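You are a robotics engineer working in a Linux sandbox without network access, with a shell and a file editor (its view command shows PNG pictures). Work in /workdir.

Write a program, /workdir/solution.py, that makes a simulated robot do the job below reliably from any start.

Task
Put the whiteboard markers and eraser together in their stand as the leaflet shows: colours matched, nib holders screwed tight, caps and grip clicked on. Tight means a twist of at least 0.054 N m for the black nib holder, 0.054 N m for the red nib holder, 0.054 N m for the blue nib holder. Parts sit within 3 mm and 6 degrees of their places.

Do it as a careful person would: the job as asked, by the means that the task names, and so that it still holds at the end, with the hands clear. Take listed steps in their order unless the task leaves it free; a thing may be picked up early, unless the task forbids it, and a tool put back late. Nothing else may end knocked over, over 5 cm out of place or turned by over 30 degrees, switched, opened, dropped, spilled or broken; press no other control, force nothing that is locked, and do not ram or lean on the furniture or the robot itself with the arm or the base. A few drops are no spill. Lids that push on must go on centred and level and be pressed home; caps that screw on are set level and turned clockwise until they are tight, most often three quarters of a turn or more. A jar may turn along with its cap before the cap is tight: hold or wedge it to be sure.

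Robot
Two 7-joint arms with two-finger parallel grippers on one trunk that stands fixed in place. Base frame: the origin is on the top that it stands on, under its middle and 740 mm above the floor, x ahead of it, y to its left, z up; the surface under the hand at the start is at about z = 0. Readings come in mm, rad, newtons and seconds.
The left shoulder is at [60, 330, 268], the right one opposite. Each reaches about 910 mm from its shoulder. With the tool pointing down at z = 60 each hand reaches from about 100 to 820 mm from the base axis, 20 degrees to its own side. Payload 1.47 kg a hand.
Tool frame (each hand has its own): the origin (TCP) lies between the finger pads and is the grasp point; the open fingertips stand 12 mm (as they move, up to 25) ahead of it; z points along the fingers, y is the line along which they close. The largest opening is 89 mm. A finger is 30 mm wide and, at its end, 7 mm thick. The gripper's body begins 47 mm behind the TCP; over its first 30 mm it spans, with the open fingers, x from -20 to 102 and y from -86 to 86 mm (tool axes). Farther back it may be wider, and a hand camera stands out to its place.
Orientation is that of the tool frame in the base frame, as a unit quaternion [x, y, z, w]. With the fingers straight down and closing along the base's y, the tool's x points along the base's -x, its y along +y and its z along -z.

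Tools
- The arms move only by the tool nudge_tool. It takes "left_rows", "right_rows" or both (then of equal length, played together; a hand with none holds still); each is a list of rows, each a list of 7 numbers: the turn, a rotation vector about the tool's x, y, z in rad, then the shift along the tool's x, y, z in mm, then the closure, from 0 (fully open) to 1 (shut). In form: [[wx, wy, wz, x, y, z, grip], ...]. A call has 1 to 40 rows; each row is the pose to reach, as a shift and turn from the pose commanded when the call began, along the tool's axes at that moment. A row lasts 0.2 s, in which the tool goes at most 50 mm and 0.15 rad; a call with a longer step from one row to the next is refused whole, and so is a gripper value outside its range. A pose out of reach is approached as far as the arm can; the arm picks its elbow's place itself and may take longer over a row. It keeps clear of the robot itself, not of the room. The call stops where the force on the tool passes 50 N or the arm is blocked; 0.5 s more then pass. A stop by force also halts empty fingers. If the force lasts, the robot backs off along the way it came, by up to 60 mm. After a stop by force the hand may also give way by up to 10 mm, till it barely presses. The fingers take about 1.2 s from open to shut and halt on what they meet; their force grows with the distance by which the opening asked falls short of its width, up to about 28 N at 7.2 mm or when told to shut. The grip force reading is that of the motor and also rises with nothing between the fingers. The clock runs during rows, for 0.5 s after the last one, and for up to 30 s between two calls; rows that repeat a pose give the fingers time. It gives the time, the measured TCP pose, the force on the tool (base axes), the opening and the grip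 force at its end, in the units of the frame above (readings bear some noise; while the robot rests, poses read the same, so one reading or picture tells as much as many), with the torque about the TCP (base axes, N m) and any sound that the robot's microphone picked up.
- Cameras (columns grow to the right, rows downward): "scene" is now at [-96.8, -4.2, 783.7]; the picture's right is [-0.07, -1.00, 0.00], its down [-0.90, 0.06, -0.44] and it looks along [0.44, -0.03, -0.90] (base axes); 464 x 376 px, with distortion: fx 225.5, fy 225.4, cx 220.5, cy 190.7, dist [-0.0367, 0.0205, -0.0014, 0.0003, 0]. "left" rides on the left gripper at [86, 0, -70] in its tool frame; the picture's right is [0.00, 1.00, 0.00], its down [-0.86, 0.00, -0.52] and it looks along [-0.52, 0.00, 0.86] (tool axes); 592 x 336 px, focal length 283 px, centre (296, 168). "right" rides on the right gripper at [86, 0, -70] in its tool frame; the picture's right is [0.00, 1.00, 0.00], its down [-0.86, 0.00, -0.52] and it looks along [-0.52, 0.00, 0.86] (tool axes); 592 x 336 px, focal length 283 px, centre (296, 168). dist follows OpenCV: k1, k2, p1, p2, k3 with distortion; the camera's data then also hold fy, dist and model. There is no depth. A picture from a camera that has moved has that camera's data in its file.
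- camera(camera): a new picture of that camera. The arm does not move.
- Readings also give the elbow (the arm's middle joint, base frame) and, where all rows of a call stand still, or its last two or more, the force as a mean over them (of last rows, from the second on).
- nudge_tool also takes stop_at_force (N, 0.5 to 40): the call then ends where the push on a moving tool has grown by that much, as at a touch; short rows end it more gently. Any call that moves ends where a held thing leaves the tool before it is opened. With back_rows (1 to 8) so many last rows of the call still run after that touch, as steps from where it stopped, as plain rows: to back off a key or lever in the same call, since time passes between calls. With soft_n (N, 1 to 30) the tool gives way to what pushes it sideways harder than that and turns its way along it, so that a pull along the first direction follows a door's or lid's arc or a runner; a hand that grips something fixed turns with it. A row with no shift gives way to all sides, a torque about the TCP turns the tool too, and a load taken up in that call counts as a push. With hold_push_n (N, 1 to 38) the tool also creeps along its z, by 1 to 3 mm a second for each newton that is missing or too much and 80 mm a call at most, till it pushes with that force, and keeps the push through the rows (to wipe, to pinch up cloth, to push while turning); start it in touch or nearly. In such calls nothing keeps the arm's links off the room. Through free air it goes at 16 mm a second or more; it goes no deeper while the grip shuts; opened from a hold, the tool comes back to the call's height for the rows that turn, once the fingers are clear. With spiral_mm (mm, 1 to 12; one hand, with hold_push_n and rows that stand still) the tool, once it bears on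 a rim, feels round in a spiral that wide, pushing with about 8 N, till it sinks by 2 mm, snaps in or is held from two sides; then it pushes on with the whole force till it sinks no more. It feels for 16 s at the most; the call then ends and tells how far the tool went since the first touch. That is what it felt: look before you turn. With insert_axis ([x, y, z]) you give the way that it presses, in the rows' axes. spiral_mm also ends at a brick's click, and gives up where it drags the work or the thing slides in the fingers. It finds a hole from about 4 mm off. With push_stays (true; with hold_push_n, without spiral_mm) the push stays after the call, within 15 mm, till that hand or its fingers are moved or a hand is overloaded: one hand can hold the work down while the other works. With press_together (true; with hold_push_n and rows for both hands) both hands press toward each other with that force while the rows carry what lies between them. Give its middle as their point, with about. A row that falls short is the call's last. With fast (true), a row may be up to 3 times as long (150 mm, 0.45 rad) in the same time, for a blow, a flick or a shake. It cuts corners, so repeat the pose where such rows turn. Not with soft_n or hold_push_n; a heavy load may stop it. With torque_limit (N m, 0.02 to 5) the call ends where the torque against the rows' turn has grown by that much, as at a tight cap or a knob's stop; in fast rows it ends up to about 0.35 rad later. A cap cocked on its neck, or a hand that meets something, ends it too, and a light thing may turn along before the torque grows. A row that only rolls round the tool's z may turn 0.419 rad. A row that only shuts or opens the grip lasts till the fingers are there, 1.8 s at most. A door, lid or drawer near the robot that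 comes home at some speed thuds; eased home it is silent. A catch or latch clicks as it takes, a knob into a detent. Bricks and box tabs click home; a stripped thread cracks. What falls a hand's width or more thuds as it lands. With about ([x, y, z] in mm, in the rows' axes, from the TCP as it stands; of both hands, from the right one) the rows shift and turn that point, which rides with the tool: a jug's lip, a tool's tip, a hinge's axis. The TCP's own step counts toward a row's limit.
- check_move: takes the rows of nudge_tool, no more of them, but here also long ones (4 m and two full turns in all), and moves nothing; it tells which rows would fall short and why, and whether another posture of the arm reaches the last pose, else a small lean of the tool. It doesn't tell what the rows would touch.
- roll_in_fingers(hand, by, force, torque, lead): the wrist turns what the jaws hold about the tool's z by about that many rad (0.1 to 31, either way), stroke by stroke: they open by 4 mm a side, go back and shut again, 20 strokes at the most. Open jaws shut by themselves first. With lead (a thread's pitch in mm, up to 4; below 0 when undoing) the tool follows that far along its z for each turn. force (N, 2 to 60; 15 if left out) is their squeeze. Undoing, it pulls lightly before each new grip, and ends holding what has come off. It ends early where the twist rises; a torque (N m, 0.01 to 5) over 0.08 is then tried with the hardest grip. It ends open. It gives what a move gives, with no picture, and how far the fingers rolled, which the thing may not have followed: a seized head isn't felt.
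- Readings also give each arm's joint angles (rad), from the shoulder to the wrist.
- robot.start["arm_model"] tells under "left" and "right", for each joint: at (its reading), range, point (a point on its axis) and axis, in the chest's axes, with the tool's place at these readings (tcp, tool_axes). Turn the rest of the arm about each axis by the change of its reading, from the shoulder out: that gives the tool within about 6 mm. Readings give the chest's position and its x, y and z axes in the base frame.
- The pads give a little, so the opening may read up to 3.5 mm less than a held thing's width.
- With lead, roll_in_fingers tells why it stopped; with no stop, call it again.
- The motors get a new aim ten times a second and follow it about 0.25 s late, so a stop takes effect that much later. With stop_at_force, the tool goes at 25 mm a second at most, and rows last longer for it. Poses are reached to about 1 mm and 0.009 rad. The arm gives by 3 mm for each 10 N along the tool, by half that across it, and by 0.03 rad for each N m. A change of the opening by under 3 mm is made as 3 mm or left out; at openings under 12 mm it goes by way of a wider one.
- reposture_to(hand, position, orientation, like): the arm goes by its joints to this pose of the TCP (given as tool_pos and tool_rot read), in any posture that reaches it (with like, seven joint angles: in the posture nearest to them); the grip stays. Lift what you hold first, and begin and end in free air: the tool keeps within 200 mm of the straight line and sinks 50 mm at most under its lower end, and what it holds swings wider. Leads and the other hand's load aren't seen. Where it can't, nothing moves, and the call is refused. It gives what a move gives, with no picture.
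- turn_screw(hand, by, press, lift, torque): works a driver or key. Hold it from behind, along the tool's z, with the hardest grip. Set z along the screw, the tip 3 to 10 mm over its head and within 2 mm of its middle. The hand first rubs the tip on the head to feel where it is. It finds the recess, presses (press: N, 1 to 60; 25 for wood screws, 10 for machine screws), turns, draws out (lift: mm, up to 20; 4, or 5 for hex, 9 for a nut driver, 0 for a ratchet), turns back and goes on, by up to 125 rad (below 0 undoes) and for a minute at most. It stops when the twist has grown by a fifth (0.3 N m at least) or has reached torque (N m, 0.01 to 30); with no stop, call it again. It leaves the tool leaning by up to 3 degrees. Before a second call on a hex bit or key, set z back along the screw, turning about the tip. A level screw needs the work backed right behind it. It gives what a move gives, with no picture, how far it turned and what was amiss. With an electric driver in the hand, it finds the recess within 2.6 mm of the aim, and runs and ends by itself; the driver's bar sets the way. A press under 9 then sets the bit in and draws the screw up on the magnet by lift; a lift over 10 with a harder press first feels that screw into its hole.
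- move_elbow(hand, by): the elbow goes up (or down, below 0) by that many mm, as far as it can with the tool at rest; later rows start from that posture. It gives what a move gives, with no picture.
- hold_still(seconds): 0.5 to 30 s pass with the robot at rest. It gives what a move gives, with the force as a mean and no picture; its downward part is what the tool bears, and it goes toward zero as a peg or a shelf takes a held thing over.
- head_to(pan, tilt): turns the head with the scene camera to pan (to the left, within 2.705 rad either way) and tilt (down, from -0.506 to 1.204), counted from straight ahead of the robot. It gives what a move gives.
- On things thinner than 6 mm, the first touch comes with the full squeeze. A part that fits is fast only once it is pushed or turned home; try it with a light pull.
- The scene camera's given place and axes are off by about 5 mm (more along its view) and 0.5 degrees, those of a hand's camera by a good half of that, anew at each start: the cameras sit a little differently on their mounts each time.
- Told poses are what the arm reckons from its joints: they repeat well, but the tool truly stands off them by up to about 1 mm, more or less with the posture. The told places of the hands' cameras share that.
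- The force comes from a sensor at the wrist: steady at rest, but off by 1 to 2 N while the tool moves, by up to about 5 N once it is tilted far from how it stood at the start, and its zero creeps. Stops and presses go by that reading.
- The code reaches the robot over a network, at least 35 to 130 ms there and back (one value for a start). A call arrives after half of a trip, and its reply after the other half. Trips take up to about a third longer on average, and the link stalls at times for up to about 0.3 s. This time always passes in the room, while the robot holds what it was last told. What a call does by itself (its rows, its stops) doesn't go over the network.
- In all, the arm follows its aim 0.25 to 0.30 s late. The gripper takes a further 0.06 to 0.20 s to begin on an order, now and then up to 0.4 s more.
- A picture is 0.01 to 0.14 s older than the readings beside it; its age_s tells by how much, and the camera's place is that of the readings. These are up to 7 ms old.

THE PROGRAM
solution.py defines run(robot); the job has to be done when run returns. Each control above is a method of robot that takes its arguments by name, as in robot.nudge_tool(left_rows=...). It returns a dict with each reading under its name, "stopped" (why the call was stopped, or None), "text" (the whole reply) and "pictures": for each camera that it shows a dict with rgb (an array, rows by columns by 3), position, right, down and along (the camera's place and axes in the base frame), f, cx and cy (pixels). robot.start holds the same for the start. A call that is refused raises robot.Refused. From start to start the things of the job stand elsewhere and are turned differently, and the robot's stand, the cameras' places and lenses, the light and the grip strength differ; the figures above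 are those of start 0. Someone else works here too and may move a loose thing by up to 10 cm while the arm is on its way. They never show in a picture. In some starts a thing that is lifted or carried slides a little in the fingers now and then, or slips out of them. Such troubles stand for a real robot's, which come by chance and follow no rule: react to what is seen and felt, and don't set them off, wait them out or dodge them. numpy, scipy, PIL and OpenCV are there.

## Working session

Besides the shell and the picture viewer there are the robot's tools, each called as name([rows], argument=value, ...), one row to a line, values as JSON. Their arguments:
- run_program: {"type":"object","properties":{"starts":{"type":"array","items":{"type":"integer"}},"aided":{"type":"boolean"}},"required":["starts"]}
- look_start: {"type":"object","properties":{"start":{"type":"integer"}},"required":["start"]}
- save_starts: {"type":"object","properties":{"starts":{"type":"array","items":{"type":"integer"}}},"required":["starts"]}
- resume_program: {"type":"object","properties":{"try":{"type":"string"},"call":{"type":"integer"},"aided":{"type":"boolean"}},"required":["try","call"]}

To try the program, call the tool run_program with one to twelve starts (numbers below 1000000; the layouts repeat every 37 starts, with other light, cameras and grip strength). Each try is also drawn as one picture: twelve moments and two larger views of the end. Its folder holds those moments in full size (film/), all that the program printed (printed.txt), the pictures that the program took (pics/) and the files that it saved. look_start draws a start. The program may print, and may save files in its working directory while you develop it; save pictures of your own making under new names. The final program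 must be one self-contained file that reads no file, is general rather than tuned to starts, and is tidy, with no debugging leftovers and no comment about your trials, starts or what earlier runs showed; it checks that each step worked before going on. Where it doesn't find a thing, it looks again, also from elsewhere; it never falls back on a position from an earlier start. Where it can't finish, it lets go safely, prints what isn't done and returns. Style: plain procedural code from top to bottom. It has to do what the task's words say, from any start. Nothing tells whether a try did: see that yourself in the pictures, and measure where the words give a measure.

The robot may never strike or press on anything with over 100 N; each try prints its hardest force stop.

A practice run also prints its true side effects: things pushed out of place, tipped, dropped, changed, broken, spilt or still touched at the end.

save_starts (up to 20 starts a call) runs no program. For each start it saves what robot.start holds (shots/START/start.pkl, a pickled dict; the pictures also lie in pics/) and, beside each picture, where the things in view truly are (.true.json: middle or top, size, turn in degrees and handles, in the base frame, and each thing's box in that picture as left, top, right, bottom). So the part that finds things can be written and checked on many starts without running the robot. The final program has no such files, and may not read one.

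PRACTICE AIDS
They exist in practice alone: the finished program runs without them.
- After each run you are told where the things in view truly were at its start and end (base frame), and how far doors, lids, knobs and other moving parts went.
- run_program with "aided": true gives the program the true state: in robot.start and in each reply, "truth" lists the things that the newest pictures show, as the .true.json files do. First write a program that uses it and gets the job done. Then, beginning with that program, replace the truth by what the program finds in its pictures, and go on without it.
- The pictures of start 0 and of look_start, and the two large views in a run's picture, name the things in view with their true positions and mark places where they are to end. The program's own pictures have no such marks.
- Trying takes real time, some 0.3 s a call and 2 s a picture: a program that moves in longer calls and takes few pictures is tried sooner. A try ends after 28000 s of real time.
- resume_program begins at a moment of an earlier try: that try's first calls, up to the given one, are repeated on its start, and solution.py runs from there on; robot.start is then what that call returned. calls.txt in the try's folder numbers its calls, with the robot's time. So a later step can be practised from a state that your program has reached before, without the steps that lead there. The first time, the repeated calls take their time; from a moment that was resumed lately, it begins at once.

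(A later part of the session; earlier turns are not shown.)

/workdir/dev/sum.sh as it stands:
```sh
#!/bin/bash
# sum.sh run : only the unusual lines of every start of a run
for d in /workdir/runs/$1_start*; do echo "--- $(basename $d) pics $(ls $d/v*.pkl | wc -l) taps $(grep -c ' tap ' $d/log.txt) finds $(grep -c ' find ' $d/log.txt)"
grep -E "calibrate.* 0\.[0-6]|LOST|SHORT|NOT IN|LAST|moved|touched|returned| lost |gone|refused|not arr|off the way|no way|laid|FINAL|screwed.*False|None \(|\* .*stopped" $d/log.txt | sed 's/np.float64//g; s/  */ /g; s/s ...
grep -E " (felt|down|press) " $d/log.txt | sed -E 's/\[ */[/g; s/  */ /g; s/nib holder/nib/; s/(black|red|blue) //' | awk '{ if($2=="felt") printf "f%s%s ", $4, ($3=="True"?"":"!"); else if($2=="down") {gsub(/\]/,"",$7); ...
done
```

run_program(starts=[1,8,13,17,30,34], aided=true)

```text
start 1: the program ran to its end; ended at 1732 s after 1180 calls; force stops 0; side effects: none; picture: runs/028_start1/film.png
truly, at the start (base frame, mm): marker stand middle [186.0, -234.0, 18.0], turned 97.0 degrees; black marker barrel middle [183.0, -515.0, 48.0], turned 89.0 degrees; black ink cartridge middle [128.0, -459.0, 49.0], turned 89.0 degrees; red marker barrel middle [184.0, -460.0, 48.0], turned 89.0 degrees; red ink cartridge middle [126.0, -569.0, 49.0], turned 89.0 degrees; blue marker barrel middle [182.0, -570.0, 48.0], turned 89.0 degrees; blue ink cartridge middle [127.0, -514.0, 49.0], turned 89.0 degrees; felt pad middle [376.0, -12.0, 9.0], turned -101.0 degrees; black nib holder middle [158.0, -39.0, 9.0], turned -176.0 degrees; black marker cap middle [93.0, 80.0, 11.0], turned -17.0 degrees; red nib holder middle [79.0, -38.0, 9.0], turned 167.0 degrees; red marker cap middle [-35.0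, -108.0, 11.0], turned -61.0 degrees; blue nib holder middle [350.0, 114.0, 9.0], turned -47.0 degrees; blue marker cap middle [11.0, -234.0, 11.0], turned 88.0 degrees; eraser grip middle [190.0, 88.0, 10.0], turned -58.0 degrees; refill rack middle [155.0, -515.0, 15.0], turned 89.0 degrees
truly, at the end (base frame, mm): marker stand middle [186.0, -234.0, 18.0], turned 97.0 degrees; black marker barrel middle [192.0, -354.0, 51.0], turned -47.0 degrees; red marker barrel middle [185.0, -296.0, 51.0], turned -75.0 degrees; blue marker barrel middle [178.0, -239.0, 51.0], turned 43.0 degrees; felt pad middle [176.0, -146.0, 40.0], turned 97.0 degrees; black nib holder middle [192.0, -354.0, 110.0], turned 122.0 degrees; black marker cap middle [192.0, -354.0, 123.0], turned -63.0 degrees; red nib holder middle [185.0, -296.0, 110.0], turned 156.0 degrees; red marker cap middle [185.0, -296.0, 124.0], turned 24.0 degrees; blue nib holder middle [178.0, -239.0, 110.0], turned -110.0 degrees; blue marker cap middle [178.0, -239.0, 123.0], turned 40.0 degrees; eraser grip middle [176.0, -146.0, 55.0], turned 97.0 degrees
Not done: red cap

start 8: the program ran to its end; ended at 1222 s after 801 calls; force stops 0; side effects: none; picture: runs/028_start8/film.png
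truly, at the start (base frame, mm): marker stand middle [458.0, -174.0, 18.0], turned -172.0 degrees; black marker barrel middle [182.0, 310.0, 48.0], turned -65.0 degrees; black ink cartridge middle [257.0, 284.0, 49.0], turned -65.0 degrees; red marker barrel middle [206.0, 261.0, 48.0], turned -65.0 degrees; red ink cartridge middle [210.0, 384.0, 49.0], turned -65.0 degrees; blue marker barrel middle [159.0, 360.0, 48.0], turned -65.0 degrees; blue ink cartridge middle [233.0, 334.0, 49.0], turned -65.0 degrees; felt pad middle [376.0, 86.0, 9.0], turned 21.0 degrees; black nib holder middle [165.0, -281.0, 9.0], turned 75.0 degrees; black marker cap middle [80.0, -177.0, 11.0], turned 26.0 degrees; red nib holder middle [211.0, 47.0, 9.0], turned -176.0 degrees; red marker cap middle [199.0, -18.0, 11.0], turned 114.0 degrees; blue nib holder middle [2.0, -85.0, 9.0], turned 142.0 degrees; blue marker cap middle [131.0, 168.0, 11.0], turned -109.0 degrees; eraser grip middle [304.0, -303.0, 10.0], turned -11.0 degrees; leaflet middle [582.0, 139.0, 133.0], turned -89.0 degrees
truly, at the end (base frame, mm): marker stand middle [458.0, -174.0, 18.0], turned -172.0 degrees; black marker barrel middle [578.0, -166.0, 51.0], turned 45.0 degrees; red marker barrel middle [521.0, -173.0, 51.0], turned 46.0 degrees; blue marker barrel middle [463.0, -181.0, 51.0], turned -101.0 degrees; felt pad middle [371.0, -185.0, 40.0], turned -172.0 degrees; black marker cap middle [578.0, -166.0, 123.0], turned -86.0 degrees; red marker cap middle [521.0, -173.0, 123.0], turned -176.0 degrees; blue nib holder middle [463.0, -181.0, 110.0], turned 109.0 degrees; blue marker cap middle [463.0, -181.0, 123.0], turned 115.0 degrees; eraser grip middle [371.0, -185.0, 55.0], turned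 8.0 degrees
The markers and the eraser are together in their stand.

start 13: the program ran to its end; ended at 1202 s after 753 calls; force stops 0; side effects: none; picture: runs/028_start13/film.png
truly, at the start (base frame, mm): marker stand middle [329.0, -253.0, 18.0], turned 101.0 degrees; black marker barrel middle [154.0, -68.0, 48.0], turned -82.0 degrees; black ink cartridge middle [217.0, -114.0, 49.0], turned -82.0 degrees; red marker barrel middle [161.0, -122.0, 48.0], turned -82.0 degrees; red ink cartridge middle [202.0, -5.0, 49.0], turned -82.0 degrees; blue marker barrel middle [146.0, -13.0, 48.0], turned -82.0 degrees; blue ink cartridge middle [209.0, -60.0, 49.0], turned -82.0 degrees; felt pad middle [431.0, -549.0, 9.0], turned -4.0 degrees; black nib holder middle [209.0, -497.0, 9.0], turned -159.0 degrees; black marker cap middle [463.0, -444.0, 11.0], turned -163.0 degrees; red nib holder middle [32.0, -569.0, 9.0], turned -48.0 degrees; red marker cap middle [142.0, -214.0, 11.0], turned 55.0 degrees; blue nib holder middle [185.0, -322.0, 9.0], turned 164.0 degrees; blue marker cap middle [55.0, -439.0, 11.0], turned -36.0 degrees; eraser grip middle [306.0, -491.0, 10.0], turned 153.0 degrees; leaflet middle [529.0, -79.0, 133.0], turned -85.0 degrees
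truly, at the end (base frame, mm): marker stand middle [330.0, -253.0, 18.0], turned 101.0 degrees; black marker barrel middle [344.0, -372.0, 51.0], turned 38.0 degrees; red marker barrel middle [333.0, -315.0, 51.0], turned 116.0 degrees; blue marker barrel middle [322.0, -258.0, 51.0], turned 40.0 degrees; felt pad middle [314.0, -166.0, 40.0], turned 101.0 degrees; black marker cap middle [344.0, -372.0, 123.0], turned -83.0 degrees; red marker cap middle [333.0, -315.0, 123.0], turned -93.0 degrees; blue nib holder middle [322.0, -258.0, 110.0], turned -79.0 degrees; blue marker cap middle [322.0, -258.0, 123.0], turned 114.0 degrees; eraser grip middle [314.0, -166.0, 55.0], turned -79.0 degrees
The markers and the eraser are together in their stand.

start 17: the program ran to its end; ended at 1240 s after 791 calls; force stops 1, the hardest at 53 N; side effects: none; picture: runs/028_start17/film.png
truly, at the start (base frame, mm): marker stand middle [271.0, -41.0, 18.0], turned 80.0 degrees; black marker barrel middle [241.0, 268.0, 48.0], turned -73.0 degrees; black ink cartridge middle [311.0, 232.0, 49.0], turned -73.0 degrees; red marker barrel middle [257.0, 216.0, 48.0], turned -73.0 degrees; red ink cartridge middle [278.0, 337.0, 49.0], turned -73.0 degrees; blue marker barrel middle [225.0, 321.0, 48.0], turned -73.0 degrees; blue ink cartridge middle [295.0, 285.0, 49.0], turned -73.0 degrees; felt pad middle [408.0, 0.0, 9.0], turned -2.0 degrees; black nib holder middle [173.0, -287.0, 9.0], turned -48.0 degrees; black marker cap middle [347.0, -279.0, 11.0], turned 164.0 degrees; red nib holder middle [52.0, -194.0, 9.0], turned -89.0 degrees; red marker cap middle [106.0, -23.0, 11.0], turned -132.0 degrees; blue nib holder middle [167.0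, -224.0, 9.0], turned -125.0 degrees; blue marker cap middle [319.0, -339.0, 11.0], turned 88.0 degrees; eraser grip middle [491.0, -218.0, 10.0], turned 46.0 degrees; leaflet middle [630.0, 89.0, 133.0], turned -79.0 degrees
truly, at the end (base frame, mm): marker stand middle [266.0, -40.0, 18.0], turned 82.0 degrees; black marker barrel middle [242.0, -157.0, 51.0], turned 64.0 degrees; red marker barrel middle [250.0, -100.0, 51.0], turned 57.0 degrees; blue marker barrel middle [258.0, -42.0, 51.0], turned 103.0 degrees; felt pad middle [278.0, 47.0, 40.0], turned 82.0 degrees; black nib holder middle [242.0, -157.0, 110.0], turned 166.0 degrees; black marker cap middle [242.0, -157.0, 123.0], turned 126.0 degrees; red nib holder middle [250.0, -100.0, 110.0], turned 159.0 degrees; red marker cap middle [250.0, -100.0, 123.0], turned 128.0 degrees; blue nib holder middle [258.0, -42.0, 110.0], turned -4.0 degrees; blue marker cap middle [258.0, -42.0, 123.0], turned 157.0 degrees; eraser grip middle [278.0, 47.0, 55.0], turned 82.0 degrees
The markers and the eraser are together in their stand.

start 30: the program ran to its end; ended at 1963 s after 1469 calls; force stops 0; side effects: none; picture: runs/028_start30/film.png
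truly, at the start (base frame, mm): marker stand middle [83.0, 155.0, 18.0], turned 24.0 degrees; black marker barrel middle [194.0, 411.0, 48.0], turned -87.0 degrees; black ink cartridge middle [253.0, 359.0, 49.0], turned -87.0 degrees; red marker barrel middle [197.0, 356.0, 48.0], turned -87.0 degrees; red ink cartridge middle [246.0, 469.0, 49.0], turned -87.0 degrees; blue marker barrel middle [191.0, 466.0, 48.0], turned -87.0 degrees; blue ink cartridge middle [249.0, 414.0, 49.0], turned -87.0 degrees; felt pad middle [203.0, -339.0, 9.0], turned -66.0 degrees; black nib holder middle [205.0, -78.0, 9.0], turned -110.0 degrees; black marker cap middle [79.0, -43.0, 11.0], turned -148.0 degrees; red nib holder middle [3.0, -224.0, 9.0], turned -174.0 degrees; red marker cap middle [193.0, -232.0, 11.0], turned 155.0 degrees; blue nib holder middle [275.0, -120.0, 9.0], turned -131.0 degrees; blue marker cap middle [261.0, -10.0, 11.0], turned -6.0 degrees; eraser grip middle [83.0, -133.0, 10.0], turned 54.0 degrees; leaflet middle [431.0, 179.0, 133.0], turned -89.0 degrees
truly, at the end (base frame, mm): marker stand middle [85.0, 156.0, 18.0], turned 24.0 degrees; red marker barrel middle [25.0, 138.0, 51.0], turned 153.0 degrees; blue marker barrel middle [78.0, 161.0, 51.0], turned -95.0 degrees; felt pad middle [165.0, 191.0, 40.0], turned 24.0 degrees; black marker cap middle [-28.0, 115.0, 123.0], turned -171.0 degrees; red marker cap middle [25.0, 138.0, 123.0], turned -36.0 degrees; blue marker cap middle [78.0, 161.0, 123.0], turned -18.0 degrees; eraser grip middle [165.0, 191.0, 55.0], turned 24.0 degrees
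The markers and the eraser are together in their stand.

start 34: the program ran to its end; ended at 1504 s after 1001 calls; force stops 0; side effects: none; picture: runs/028_start34/film.png
truly, at the start (base frame, mm): marker stand middle [200.0, -194.0, 18.0], turned 106.0 degrees; black marker barrel middle [143.0, 159.0, 48.0], turned -84.0 degrees; black ink cartridge middle [205.0, 110.0, 49.0], turned -84.0 degrees; red marker barrel middle [150.0, 104.0, 48.0], turned -84.0 degrees; red ink cartridge middle [193.0, 219.0, 49.0], turned -84.0 degrees; blue marker barrel middle [137.0, 213.0, 48.0], turned -84.0 degrees; blue ink cartridge middle [199.0, 165.0, 49.0], turned -84.0 degrees; felt pad middle [359.0, -60.0, 9.0], turned 159.0 degrees; black nib holder middle [370.0, -292.0, 9.0], turned 93.0 degrees; black marker cap middle [268.0, -443.0, 11.0], turned -62.0 degrees; red nib holder middle [206.0, -404.0, 9.0], turned 10.0 degrees; red marker cap middle [137.0, -407.0, 11.0], turned -158.0 degrees; blue nib holder middle [446.0, -261.0, 9.0], turned 4.0 degrees; blue marker cap middle [330.0, -568.0, 11.0], turned 63.0 degrees; eraser grip middle [410.0, -439.0, 10.0], turned 149.0 degrees; leaflet middle [599.0, -215.0, 133.0], turned -90.0 degrees
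truly, at the end (base frame, mm): marker stand middle [200.0, -194.0, 18.0], turned 106.0 degrees; black marker barrel middle [225.0, -311.0, 51.0], turned 121.0 degrees; red marker barrel middle [209.0, -256.0, 51.0], turned 93.0 degrees; blue marker barrel middle [193.0, -200.0, 51.0], turned 145.0 degrees; felt pad middle [174.0, -109.0, 40.0], turned -74.0 degrees; black marker cap middle [225.0, -311.0, 123.0], turned -86.0 degrees; red marker cap middle [209.0, -256.0, 123.0], turned 42.0 degrees; blue nib holder middle [193.0, -200.0, 110.0], turned -164.0 degrees; blue marker cap middle [193.0, -200.0, 123.0], turned 97.0 degrees; eraser grip middle [174.0, -109.0, 55.0], turned -74.0 degrees
The markers and the eraser are together in their stand.
```

```bash
cd /workdir; sed -i 's/calibrate.\* 0\\.\[0-6\]/calibrate [a-z]* 0\\.[0-6]/' dev/sum.sh; N=22 dev/sum.sh 028
```

```text
--- 028_start1 pics 93 taps 85 finds 10
 0.0 calibrate left 0.46 [-3.44 -1.38 4.43]
 0.0 calibrate right 0.55 [-2.88 0.54 6.81]
 39.0 gone black nib holder [112.63 73.26 14.79]
 471.1 screwed black nib holder False [('barrel', 97.0, [8.0, 94.0], 0), ('holder', 3.0, [90.0, 134.
 477.4 refused reposture_to it found no way there; nothing moved
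 477.4 off the way right None [ 0. -0.25 0. 1.55 0. 1.7 -2.63] [-0.39 -0.25 -0.01 1.55 0. 1.7 -2.63]
 477.4 refused reposture_to it found no way there; nothing moved
 477.4 off the way right None [ 0. -0.25 0. 1.55 0. 1.7 -2.63] [-0.39 -0.25 -0.01 1.55 0. 1.7 -2.63]
 477.4 refused reposture_to it found no way there; nothing moved
 477.4 off the way right None [-0.2 -0.25 -0. 1.55 0. 1.7 -2.63] [-0.39 -0.25 -0.01 1.55 0. 1.7 -2.6
 477.4 refused reposture_to it found no way there; nothing moved
 477.4 off the way right None [-0.2 -0.25 -0. 1.55 0. 1.7 -2.63] [-0.39 -0.25 -0.01 1.55 0. 1.7 -2.6
 690.0 plan red nib holder None (0.6, (0.8), (1.08))
 730.9 laid red nib holder [ 333.87 -146.1 14.79]
1053.2 refused  row 1 steps farther than a row can; nothing moved
1053.2 refused  row 1 steps farther than a row can; nothing moved
1053.2 refused  row 1 steps farther than a row can; nothing moved
1053.2 refused  row 1 steps farther than a row can; nothing moved
1053.2 refused  row 1 steps farther than a row can; nothing moved
1053.2 refused  row 1 steps farther than a row can; nothing moved
1053.2 refused  row 1 steps farther than a row can; nothing moved
1053.2 refused  row 1 steps farther than a row can; nothing moved
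bar28 bar24 bar-0 bar27 bar23 bar-0 bar28 bar28 bar27 bar5 car-0 car-0 car0 f-0.1 nib-0 f1.1 nib0 f0.9 nib-0 cap1 P1 cap-2 cap-2 P1 f-0.1 pad5 pad0 f-0.2 gri-0 P1 
--- 028_start13 pics 62 taps 50 finds 22
 19.4 *  (left hand): the arm was blocked (arm near the other arm) []
 19.4 not arrived left [ 0.6 0.11 0.78 1.86 -0.29 0.89 0.56] [ 0.69 0.11 0.68 1.85 -0.27 0.89 0.54]
 582.9 plan blue nib holder None (0.0, (0.53), (0.82))
 606.1 moved blue nib holder [ 205.17 -328.62 14.79] [ 194.96 -324.45 0. ]
 611.0 moved blue nib holder [ 194.96 -324.45 0. ] [ 204.27 -327.9 14.79]
 611.0 plan blue nib holder None (0.0, (0.86), (0.39))
 642.5 laid blue nib holder [335.58 -24.46 14.79]
 896.8 plan red cap None (0.0, (0.36), (0.62))
 938.3 laid red cap [333.68 -21.7 10.5 ]
1007.3 plan blue cap None (0.0, (0.43), (0.69))
1037.7 laid blue cap [309.37 4.53 10.5 ]
1202.2 FINAL ('', 10)
bar28 bar24 bar-0 bar27 bar24 bar0 bar28 bar24 bar-0 car-0 car-0 car70 car0 f0.8 nib1 nib-1 f0.5 nib1 nib-0 f-0.9 nib-0 cap-2 P1 cap-2 P0 cap-2 P1 f4.9 pad4 pad0 f0.3 gri2 gri-0 P0 
--- 028_start17 pics 67 taps 36 finds 19
 445.5 plan red nib holder None (0.0, (0.73), (0.72))
 480.1 laid red nib holder [ 362.34 -141.82 14.79]
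 649.3 plan blue nib holder None (0.0, (0.48), (0.66))
 680.9 laid blue nib holder [ 375.31 -109.27 14.79]
 697.9 moved blue nib holder [ 375.31 -109.27 14.79] [ 368.73 -108.58 14.79]
 739.2 *  (right hand): the force on the tool passed its limit at 53 N (the readings are from after 
 751.5 NOT IN PLACE blue nib holder
 756.4 plan blue nib holder None (0.2, (0.31), (0.9))
 799.4 laid blue nib holder [ 360.5 -138.46 14.79]
 817.1 moved blue nib holder [ 360.5 -138.46 14.79] [ 357.92 -130.96 14.79]
1239.6 FINAL ('', 12)
bar24 bar-0 bar0 bar0 car0 car-0 car-0 f-0.4 nib-1 f0.2 nib-0 f-2.0 nib-0 f0.5 nib-1 cap-2 P1 cap-1 P1 cap-3 P1 f0.1 pad5 pad0 f-0.3 gri-0 P1 
--- 028_start30 pics 61 taps 40 finds 12
 390.7 moved black nib holder [225.38 -73.68 14.79] [221.39 -66.37 14.79]
 410.3 off the way left None [ 1.15 -1.08 0.79 2.43 -0.68 1.27 1.47] [ 1.47 -0.83 0.67 2.4 -0.91 1.5
 411.5 off the way left None [ 1.55 -0.83 0.57 2.35 -0.97 1.57 1.61] [ 1.76 -0.74 0.46 2.33 -1.06 1.
 413.8 off the way left None [ 1.59 -1. 0.83 2.17 -0.74 1.91 1.47] [ 1.96 -0.7 0.74 2.12 -0.89 2.18 
 582.0 SHORT red nib holder [-0.28 0.26 30.39]
 593.9 refused reposture_to it found no way there; nothing moved
 593.9 off the way left None [ 0.62 -0.62 0.84 0.32 -0.38 1.6 -0.9 ] [ 0.62 -0.16 0.86 0.35 -0.37 1.
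 610.9 SHORT red nib holder [-10.48 -1.44 13.69]
 635.4 SHORT red nib holder [-0.18 -0.58 30.59]
 662.7 SHORT red nib holder [-12.08 -1.4 16.09]
 672.4 no way left [-1.49 0.1 -0.11 1.55 0.01 1.34 -0.59] [-1.76 -0.77 -2.43 1.54 -0.98 1.52 -0.66]
 672.4 not arrived left [-1.76 -0.77 -2.43 1.54 -0.98 1.52 -0.66] [-1.49 0.1 -0.11 1.55 0.01 1.34 -0
 691.5 SHORT red nib holder [ 0.36 -0.23 34.02]
1400.8 screwed blue nib holder False [('barrel', 124.0, [8.0, 94.0], 0), ('holder', -40.0, [90.0, 13
1696.1 refused reposture_to it found no way there; nothing moved
1696.1 off the way right None [-0.6 0.45 1.99 2.52 0.9 0.58 -1.88] [-0.42 -0.11 1.08 2.58 0.61 1.17 
1795.0 SHORT pad [-0.25 -0.34 12.83]
1845.9 laid pad [260. -10. 0.]
1962.4 FINAL ('', 9)
bar27 bar24 bar-0 bar1 bar27 bar-1 car-1 car65 car0 car0 f3.3 nib0 f0.4 nib-0 f3.0 nib2 nib0 cap-0 P1 cap-1 P1 cap-3 P1 f0.3 pad5 pad0 f-0.6 gri-0 P1 
--- 028_start34 pics 58 taps 34 finds 6
 744.5 *  (left hand): the held thing left the tool []
 744.5 screwed red nib holder False [('barrel', -177.0, [8.0, 95.0], 2), ('holder', 164.0, [90.0, 13
 745.5 *  (left hand): the held thing left the tool []
 851.7 plan blue nib holder None (0.0, (0.81), (0.82))
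 891.7 laid blue nib holder [299.16 45.82 14.79]
1140.2 plan red cap None (1.0, (1.11), (1.0))
1164.2 SHORT red cap [10.68 -0.86 15.05]
1165.9 plan red cap None (2.1, (0.93), (0.93))
1175.1 SHORT red cap [ 9.15 -1.26 14.45]
1180.4 refused reposture_to it found no way there; nothing moved
1180.4 off the way right None [ 0.29 -0.53 -0.59 2.9 -0.43 1.45 0. ] [-0.13 -0.38 -0.27 2.85 -0.23 1
1180.4 refused reposture_to it found no way there; nothing moved
1180.4 off the way right None [ 0.29 -0.53 -0.59 2.9 -0.43 1.45 0. ] [-0.13 -0.38 -0.27 2.85 -0.23 1
1181.7 refused reposture_to it found no way there; nothing moved
1181.7 off the way right None [ 0.29 -0.53 -0.59 2.9 -0.43 1.45 0. ] [ 0.07 -0.45 -0.42 2.88 -0.33 1
1181.7 refused reposture_to it found no way there; nothing moved
1181.7 off the way right None [ 0.29 -0.53 -0.59 2.9 -0.43 1.45 0. ] [ 0.07 -0.45 -0.42 2.88 -0.33 1
1181.7 not arrived right [ 0.29 -0.53 -0.59 2.9 -0.43 1.45 0. ] [ 0.07 -0.45 -0.42 2.88 -0.33 1.36 -
1186.4 refused reposture_to it found no way there; nothing moved
1186.4 off the way right None [ 0.65 -0.72 -0.97 2.88 -0.6 1.59 0.21] [-0.04 -0.83 -0.36 2.63 -0.4 1
1187.6 refused reposture_to it found no way there; nothing moved
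1187.6 off the way right None [ 0.65 -0.72 -0.97 2.88 -0.6 1.59 0.21] [ 0.26 -0.76 -0.63 2.76 -0.48 
bar28 bar-1 bar11 bar28 bar-0 car-0 car66 car0 car-0 f2.0 nib-0 f0.2 nib0 f-0.4 nib1 cap1 P1 cap17 cap-0 P1 cap-2 P1 f4.1 pad-0 f0.9 gri2 gri-0 P1 
--- 028_start8 pics 52 taps 75 finds 6
 641.0 plan blue nib holder None (0.0, (0.43), (0.65))
 685.7 laid blue nib holder [323.94 -90.88 14.79]
 897.0 laid black cap [332.66 -82.8 10.5 ]
1221.7 FINAL ('', 12)
bar28 bar24 bar0 bar28 bar0 bar27 bar0 car70 car-0 car-1 car67 car0 f4.1 nib1 nib-0 f1.8 nib-0 f4.4 nib7 nib1 nib-0 cap3 P1 cap1 P1 cap2 P1 f3.5 pad5 pad-0 f0.5 gri2 gri0 P1 
```

```bash
cd /workdir; ls; ls dev src; wc -l src/*
```

```text
dev
pics
runs
shots
solution.py
src
start0
view
dev:
45_oracle.py
build.sh
env.py
exp0.py
exp_nib.py
exp_probe.py
flip.py
kin0.py
layouts.py
lg.sh
lib0.py
measure_hold_old.py
ortho.py
ov.py
ov2.py
rooms.pkl
sheet.py
sub.py
sum.sh
t_ba.py
t_cal.py
t_col.py
t_crop.py
t_hold.py
t_holds.py
t_lc.py
t_leaf.py
t_loose.py
t_maps.py
t_plan.py
t_rack.py
t_replay.py
t_shade.py
t_sheet.py
t_stand.py
t_truth.py
t_v.py
t_why.py
tab.py
truthlib.py

src:
05_debug.py
10_geometry.py
20_clearance.py
30_motion.py
40_vision.py
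45_recognition.py
50_planning.py
60_skills.py
70_job.py
   21 src/05_debug.py
  299 src/10_geometry.py
  134 src/20_clearance.py
  218 src/30_motion.py
  333 src/40_vision.py
  308 src/45_recognition.py
  174 src/50_planning.py
  379 src/60_skills.py
   82 src/70_job.py
 1948 total
```

```bash
cd /workdir; cat src/10_geometry.py; cat src/05_debug.py
```

```text
"""Puts the whiteboard markers and the eraser together in their stand.

Lengths are in mm, angles in rad, forces in N. A pose is a 4 x 4 matrix in the base frame. The pose
of a part has its origin in the middle of the end that goes down, and its z toward the other end.
"""
import itertools
import re

import cv2
import numpy as np
from scipy.optimize import linear_sum_assignment
from scipy.spatial.transform import Rotation

# ---------------------------------------------------------------------------------------- the set

COLOURS = ("black", "red", "blue")
PARTS = [colour + " " + kind for kind in ("barrel", "cartridge", "nib holder", "cap") for colour in COLOURS] + ["pad", "grip"]
RESTS_ON = dict(zip(PARTS, ["stand"] * 3 + PARTS[:9] + ["stand", "pad"]))
# Round parts, as stacked pieces of (height, radius) rings.
PROFILE = {
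    "barrel": [[(0, 10.5), (79, 10.5)], [(79, 8.5), (86, 8.5)]],
    "cartridge": [[(0, 6.0), (88, 6.0)]],
    "nib holder": [[(0, 10.5), (18, 10.5)], [(18, 7.0), (29, 7.0), (37, 3.0)], [(37, 2.6), (44, 1.2)]],
    "cap": [[(0, 10.5), (34.5, 10.5), (36, 9.0)]],
}
BAND, WHITE_END = (43, 66), [(83, 6), (86, 6), (88, 4.5)]  # a barrel's label, a cartridge's upper end
BLOCK = {"stand": (300, 76, 36), "rack": (160, 96, 30), "pad": (100, 44, 14), "grip": (100, 44, 20)}
SOCKETS = {"black": (-120, 8), "red": (-62, 8), "blue": (-4, 8)}
LABEL_ROW, LABEL_SIZE, SOCKET_RADIUS = -24, (30, 14), 11.1
TRAY, TRAY_SIZE = (88, 0), (102, 46)
SEAT = {"barrel": 8, "cartridge": 12, "nib holder": 88, "cap": 105, "pad": 31, "grip": 45}
ENTRANCE = {"barrel": 36, "cartridge": 94, "nib holder": 100, "cap": 132, "pad": 36, "grip": 49}
RESTS_HIGH = {"nib holder": 5, "cap": 1.4, "grip": 1.5}  # above its seat, till it is screwed or pressed
SEATED_WITHIN = {"barrel": 14, "cartridge": 30, "nib holder": 4, "cap": 8, "pad": 2.6, "grip": 1.4}
PITCH, RUN_DOWN, TIGHT = 1.6, 20, 0.054  # a nib holder's thread, the turn that runs it down, the twist in N m
COLLAR, STEM = 18, 14  # of a nib holder: the collar's height, the stem's thickness
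RACK_ROWS = {"barrel": -28, "cartridge": 28}
RACK_COLUMNS, RACK_FLOOR = (-55, 0, 55), 5
NIB_DROOP = np.radians(15)
LEAFLET_WIDTH, LEAFLET_FOOT, LEAFLET_TOP = 420, 193, (153, 265)
TINT = {"black": (0, 0, 0), "red": (1, -1, 0), "blue": (-1, 0, 1)}
WOOD = np.array([1.30, 1.0, 0.64])

# -------------------------------------------------------------------------------------- the robot

HANDS = ("left", "right")
OTHER = {"left": "right", "right": "left"}
SIDE = {"left": 1, "right": -1}
SHOULDER = {"left": np.array([60.0, 330, 268]), "right": np.array([60.0, -330, 268])}
JOINT_SIGNS = {"left": np.array([-1.0, 1, -1, 1, -1, 1, -1]), "right": np.ones(7)}
LOWEST = np.array([-3.054, -2.024, -3.054, -0.052, -3.054, -1.658, -3.054])
HIGHEST = np.array([3.054, 2.059, 3.054, 3.159, 3.054, 3.106, 3.054])
OFFSETS = np.array([[0, 0, 0], [0, 0, 0], [0, 0, 293], [52.5, 0, 0], [-77.5, 0, 342.5], [0, 0, 0],
                    [-76, 0, 97], [0, 0, 149.8]])
FLANGE = np.diag([-1.0, -1, 1])
# Balls that cover the right arm: link, x, y, z, radius. The left arm is its mirror image.
ARM_BALLS = np.array([
    [0, 0, 0, -225, 52], [0, 0, 0, -180, 49], [0, 0, 0, -135, 49], [0, 0, -8, -90, 48],
    [0, 0, -18, -45, 45], [0, 0, -10, 0, 48], [1, 0, 70, 0, 50], [1, 0, 80, 60, 42],
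    [1, 0, 70, 125, 50], [1, 0, 10, 130, 50], [1, 0, 0, 180, 46], [2, 0, 0, -70, 46],
    [2, 22, 14, -38, 45], [2, 52, 20, 0, 47], [3, 0, -60, 0, 48], [3, -38, -72, 36, 42],
    [3, -77, -66, 76, 46], [3, -77, -5, 85, 47], [3, -77, 0, 150, 43], [4, 0, 0, -150, 42],
    [4, 0, -22, -110, 40], [4, 0, -50, -72, 32], [4, 0, -58, -36, 32], [4, 0, -48, 0, 40],
    [5, 0, 0, 0, 41], [5, -40, 0, 0, 41], [5, -76, 0, 0, 44], [5, -76, 0, 45, 44],
    [5, -76, 0, 82, 46]], float)
# Balls that cover the gripper's body and camera, in the tool frame: x, y, z, radius.
PALM_BALLS = np.array([[0, -22, -72, 31], [0, 22, -72, 31], [0, -15, -112, 38], [0, 15, -112, 38],
                       [-38, 0, -92, 23], [-38, 0, -110, 23], [58, 0, -98, 14], [93, 0, -82, 20]], float)
FULLY_OPEN = 88.7
UP = np.array([0.0, 0, 1])
CAMERA, CAMERA_TILT = (86, 0, -70), 0.66  # a hand camera's place, and its best line of sight from the tool's z
NEAR, FAR = 330, 540  # how far off a camera places a part well, and how far off it still finds it
MIDDLE = np.array([330.0, 0, 0])  # of the space in which both arms work

# ------------------------------------------------------------------------------ how things are held

ALL_ROUND = np.arange(24) * np.pi / 12
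# Spots at which a part is tried on a rim, from the middle outward, and at which a thread is made to catch.
RIM_TAPS = np.array([(0.72 * k ** 0.5 * np.cos(2.4 * k), 0.72 * k ** 0.5 * np.sin(2.4 * k)) for k in range(24)])
THREAD_TAPS = np.array([(0, 0)] + [(1.7 * np.cos(angle), 1.7 * np.sin(angle)) for angle in ALL_ROUND[::5]] + [(0, 0)])
TAP_SPREAD = {"barrel": 1, "cartridge": 1.25, "nib holder": 2.4, "cap": 2.4, "pad": 1, "grip": 1}
# So far off its seat, across and along the line of the fingers, a part surely lands on the rim.
ON_RIM = {"nib holder": (10, 0), "pad": (0, 5), "grip": (0, 5)}
HOVER, WAITS_ABOVE, FINGER_GAP, TABLE_GAP = 70, 18, 14, 1.8
# How far from a part's lower end the fingers begin, if it is taken lying.
FINGER_FOOT = {"barrel": 48, "cartridge": 60, "nib holder": -3.5, "cap": 2.5, "pad": 6.5, "grip": 5}
# For a part that is taken standing: the height of the grasp on it, and its depth in the fingers.
UPRIGHT_GRASP = {"barrel": (72, 15), "cartridge": (81, 8), "nib holder": (9, 7), "cap": (26, 10)}
# For a round part that lies: penalty, the camera's heading from the part's upper end, lean. The
# fingers lean toward the lower end, so that they still point down when the part has been stood up.
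LYING_GRASPS = ((0.0, np.pi, 0.62), (0.2, np.pi, 0.45), (0.6, np.pi, 0.25), (0.8, 0, -0.9), (1.0, np.pi, 0),
                (1.2, 0, -0.65), (2.0, 0, -0.35))

# ------------------------------------------------------------------------- what the program knows

now = {}      # the latest readings
opening = {}  # hand -> the opening that was last asked of it
held = {}     # hand -> (name of the part, its pose in the tool frame)
things = {}   # name -> pose
room = {}     # table (outline) and wall (solid)
trust = {}    # name -> how good the sighting of a loose part was, from 0 to 1
last_seen = {}  # name -> where a thing that is missing was last
seated = []   # the parts that have been put in their seats
done = []     # the parts that are fast in their seats
oriented = set()  # the caps whose open end is known
sounds = []   # what was heard since the last part was taken
shunned = []  # (hand, posture) that could not be reached
slots = {}    # part -> its place in the rack
racked = []   # the parts that still stand in the rack
tints = {}    # slot of the rack -> the sum of the colours that were seen in it
taken_upright = set()  # the parts that stood on end when they were last taken
mounting = {}  # camera -> correction of its told pose
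balance = {}  # camera -> colour gains
chance = np.random.default_rng(0)


def kind_of(name):
    return name.split(" ", 1)[1] if name.startswith(COLOURS) else name


def colour_of(name):
    return {"pad": "plain", "grip": "green"}.get(name, name.split(" ")[0])


def length_of(name):
    kind = kind_of(name)
    return PROFILE[kind][-1][-1][0] if kind in PROFILE else BLOCK[kind][2]


def thickness_of(name):
    kind = kind_of(name)
    return 2 * PROFILE[kind][0][0][1] if kind in PROFILE else BLOCK[kind][1]


# --------------------------------------------------------------------------------------- geometry

def rotation_z(angle):
    c, s, o = np.cos(angle), np.sin(angle), np.zeros(np.shape(angle))
    return np.stack([c, -s, o, s, c, o, o, o, o + 1], -1).reshape(np.shape(angle) + (3, 3))


def rotation_y(angle):
    c, s, o = np.cos(angle), np.sin(angle), np.zeros(np.shape(angle))
    return np.stack([c, o, s, o, o + 1, o, -s, o, c], -1).reshape(np.shape(angle) + (3, 3))


def frame(position=(0, 0, 0), rotation=np.eye(3)):
    pose = np.eye(4)
    pose[:3, :3], pose[:3, 3] = rotation, position
    return pose


def shift(x=0.0, y=0.0, z=0.0):
    return frame((x, y, z))


def spin(angle):
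    return frame(rotation=rotation_z(angle))


def tip_over(angle):
    return frame(rotation=rotation_y(angle))


def inverse(pose):
    return np.linalg.inv(pose)


def carry(pose, points):
    return np.asarray(points, float) @ pose[:3, :3].T + pose[:3, 3]


def turn_between(a, b):
    """The rotation vector from pose a to pose b, in a's axes."""
    return Rotation.from_matrix(a[:3, :3].T @ b[:3, :3]).as_rotvec()


def distance(a, b):
    return np.linalg.norm(a[:3, 3] - b[:3, 3])


def heading_of(vector):
    return np.arctan2(vector[1], vector[0])


def pointing_down(point, heading, lean=0.0):
    """A tool pose whose camera faces the heading; the fingers lean that way by lean."""
    return frame(point, rotation_z(heading) @ rotation_y(-lean) @ np.diag([-1.0, 1, -1]))


def is_upright(pose):
    return pose[2, 2] > 0.9


def middle_of(name, pose=None):
    return carry(things[name] if pose is None else pose, (0, 0, length_of(name) / 2))


def lying(name, point, heading):
    """The pose of a part at rest on the table, its middle over the point."""
    kind = kind_of(name)
    if kind in BLOCK:
        return standing(point, heading)
    droop, height = (NIB_DROOP, 9.1) if kind == "nib holder" else (0.0, thickness_of(name) / 2)
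    return (shift(point[0], point[1], height) @ spin(heading) @ tip_over(np.pi / 2 + droop)
            @ shift(z=-length_of(name) / 2))


def standing(point, heading=0.0):
    return shift(point[0], point[1]) @ spin(heading)


def level_of(name):
    """The height of what a round part lies on."""
    return middle_of(name)[2] - middle_of(name, lying(name, (0, 0), 0))[2]


def seat_of(name):
    """The pose in which a part has to end."""
    kind = kind_of(name)
    return things["stand"] @ shift(*(SOCKETS[colour_of(name)] if kind in PROFILE else TRAY), SEAT[kind])


def waiting_pose_of(name):
    """The pose of a part that is seated, but not yet screwed or pressed."""
    return shift(z=RESTS_HIGH.get(kind_of(name), 0)) @ seat_of(name)


def slot_of(name):
    return things["rack"] @ shift(*slots[name], RACK_FLOOR)


def in_hands():
    return [name for name, _ in held.values()]


# ------------------------------------------------------------------------------------- kinematics

def forward(hand, joints):
    """Origins and axes of the seven links and the tool, for one posture or many."""
    q = np.asarray(joints, float) * JOINT_SIGNS[hand]
    axes = np.broadcast_to(np.eye(3), q.shape[:-1] + (3, 3))
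    origin, origins, frames = SHOULDER[hand], [], []
    for i in range(7):
        origin = origin + axes @ OFFSETS[i]
        axes = axes @ (rotation_y if i % 2 else rotation_z)(q[..., i])
        origins.append(origin)
        frames.append(axes)
    origins.append(origin + axes @ OFFSETS[7])
    frames.append(axes @ FLANGE)
    return np.stack(origins, -2), np.stack(frames, -3)


def tool_at(hand, joints):
    origins, frames = forward(hand, joints)
    return frame(origins[7], frames[7])


def wrap(angle, lowest=-np.pi):
    return (angle - lowest) % (2 * np.pi) + lowest


def postures(hand, pose, reserve=0.12):
    """The postures that reach a pose, in closed form for each angle of the last joint."""
    q7 = np.radians(np.arange(-174, 175, 2.0))
    wrist_axes = pose[:3, :3] @ FLANGE @ rotation_z(-q7)
    wrist = carry(pose, -OFFSETS[7]) - wrist_axes @ OFFSETS[6] - SHOULDER[hand]
    upper_arm, forearm = OFFSETS[2] + OFFSETS[3], OFFSETS[4]
    a, b = np.linalg.norm(upper_arm), np.linalg.norm(forearm)
    bend = ((wrist ** 2).sum(1) - a * a - b * b) / (2 * a * b)
    q4 = np.arccos(np.clip(bend, -1, 1)) + np.arcsin(upper_arm[0] / a) - np.arcsin(forearm[0] / b)
    from_elbow = rotation_y(-q4) @ upper_arm + forearm
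    from_wrist = np.einsum("nji,nj->ni", wrist_axes, wrist)
    swing = from_elbow[:, 2] / np.hypot(from_wrist[:, 0], from_wrist[:, 2])
    possible = (bend > -1) & (bend < 0.96) & (abs(swing) < 1)
    found = []
    for wrist_flip in (1, -1):
        q6 = np.arctan2(-from_wrist[:, 0], from_wrist[:, 2]) + wrist_flip * np.arccos(np.clip(swing, -1, 1))
        q6 = wrap(q6, -2.4)
        rolled = np.einsum("nij,nj->ni", rotation_y(q6), from_wrist)
        q5 = wrap(heading_of(from_elbow.T) - heading_of(rolled.T))
        axes = wrist_axes @ rotation_y(-q6) @ rotation_z(-q5) @ rotation_y(-q4)
        for flip in (1, -1):
            q1 = np.arctan2(flip * axes[:, 1, 2], flip * axes[:, 0, 2])
            q2 = flip * np.arccos(np.clip(axes[:, 2, 2], -1, 1))
            q3 = np.arctan2(flip * axes[:, 2, 1], -flip * axes[:, 2, 0])
            found.append(np.stack([q1, q2, q3, q4, q5, q6, q7], -1)[possible])
    found = np.vstack(found) * JOINT_SIGNS[hand]
    return found[((found > LOWEST + reserve) & (found < HIGHEST - reserve)).all(1)]


def strain(hand, many):
    """How awkward postures are: near the joints' ends, twisted, stretched, or with a low elbow."""
    used = (2 * many - LOWEST - HIGHEST) / (HIGHEST - LOWEST)
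    elbow_height = forward(hand, many)[0][:, 3, 2]
    return ((used ** 6).sum(1) + 0.15 * (used[:, [0, 2, 4]] ** 2).sum(1) + ((565 - elbow_height) / 220) ** 2
            + np.clip(0.5 - many[:, 5], 0, 1) + 2 * np.clip(1.15 - many[:, 3], 0, 1))


import pickle, time, sys  # dbg
import numpy as np  # dbg
np.set_printoptions(precision=2, suppress=True, linewidth=200)  # dbg
LOG = open("log.txt", "w")  # dbg
def note(*words): print("%6.1f" % now.get("time", 0), *words, file=LOG, flush=True)  # dbg
SHOTS = [0]  # dbg
def keep_picture(camera, picture): SHOTS[0] += 1; note("picture", SHOTS[0], camera); pickle.dump(dict(now={k: v for k, v in now.items() if k not in ("text", "arm_model")}, camera=camera, picture=dict(picture, rgb=cv2.imencode(".png", picture["rgb"])[1]), things=dict(things), held=dict(held), room=dict(room), done=list(done), seated=list(seated), oriented=set(oriented), slots=dict(slots), racked=list(racked), mounting=dict(mounting), truth=TRUTH[0]), open("v%03d.pkl" % SHOTS[0], "wb"))  # dbg
TRUTH = [None]  # dbg
CHOICE = [None]  # dbg
ROBOT = [None]  # dbg
def TWIST(name): return [(t["name"][-6:], t["yaw"], t["foot_top_z"], t["tilt"]) for t in TRUTH[0] or [] if t["name"] in (name, colour_of(name) + " marker barrel")]  # dbg
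def HOLD(hand):  # dbg
    name, grasp = held[hand]; mine = tool_of(hand) @ grasp  # dbg
    for t in [t for t in TRUTH[0] or [] if truth_name(t["name"]) == name]:  # dbg
        off = tool_of(hand)[:3, :3].T @ (np.array(t["centre"]) - middle_of(name, mine)); tilt = t["tilt"] - np.degrees(np.arccos(np.clip(mine[2, 2], -1, 1)))  # dbg
        if np.linalg.norm(off) > 3 or abs(tilt) > 3.5: return "%s %.0f w %.1f" % (off, tilt, width_of(hand))  # dbg
SCORES, SHADE = [None], [None]  # dbg
def OFF(name): return [str((middle_of(name) - t["centre"]).round(1)) for t in TRUTH[0] or [] if truth_name(t["name"]) == name] or "?"  # dbg
def FINAL():  # dbg
    T = load_truth(TRUTH[0] or []); things.update({k: T[k] for k in T if k == "stand"})  # dbg
    return " ".join("%s %.1f/%.1f" % (n, np.linalg.norm((T[n] - seat_of(n))[:2, 3]), (T[n] - seat_of(n))[2, 3]) for n in T if n in PARTS and distance(T[n], seat_of(n)) > 2.2), len(T)  # dbg
```

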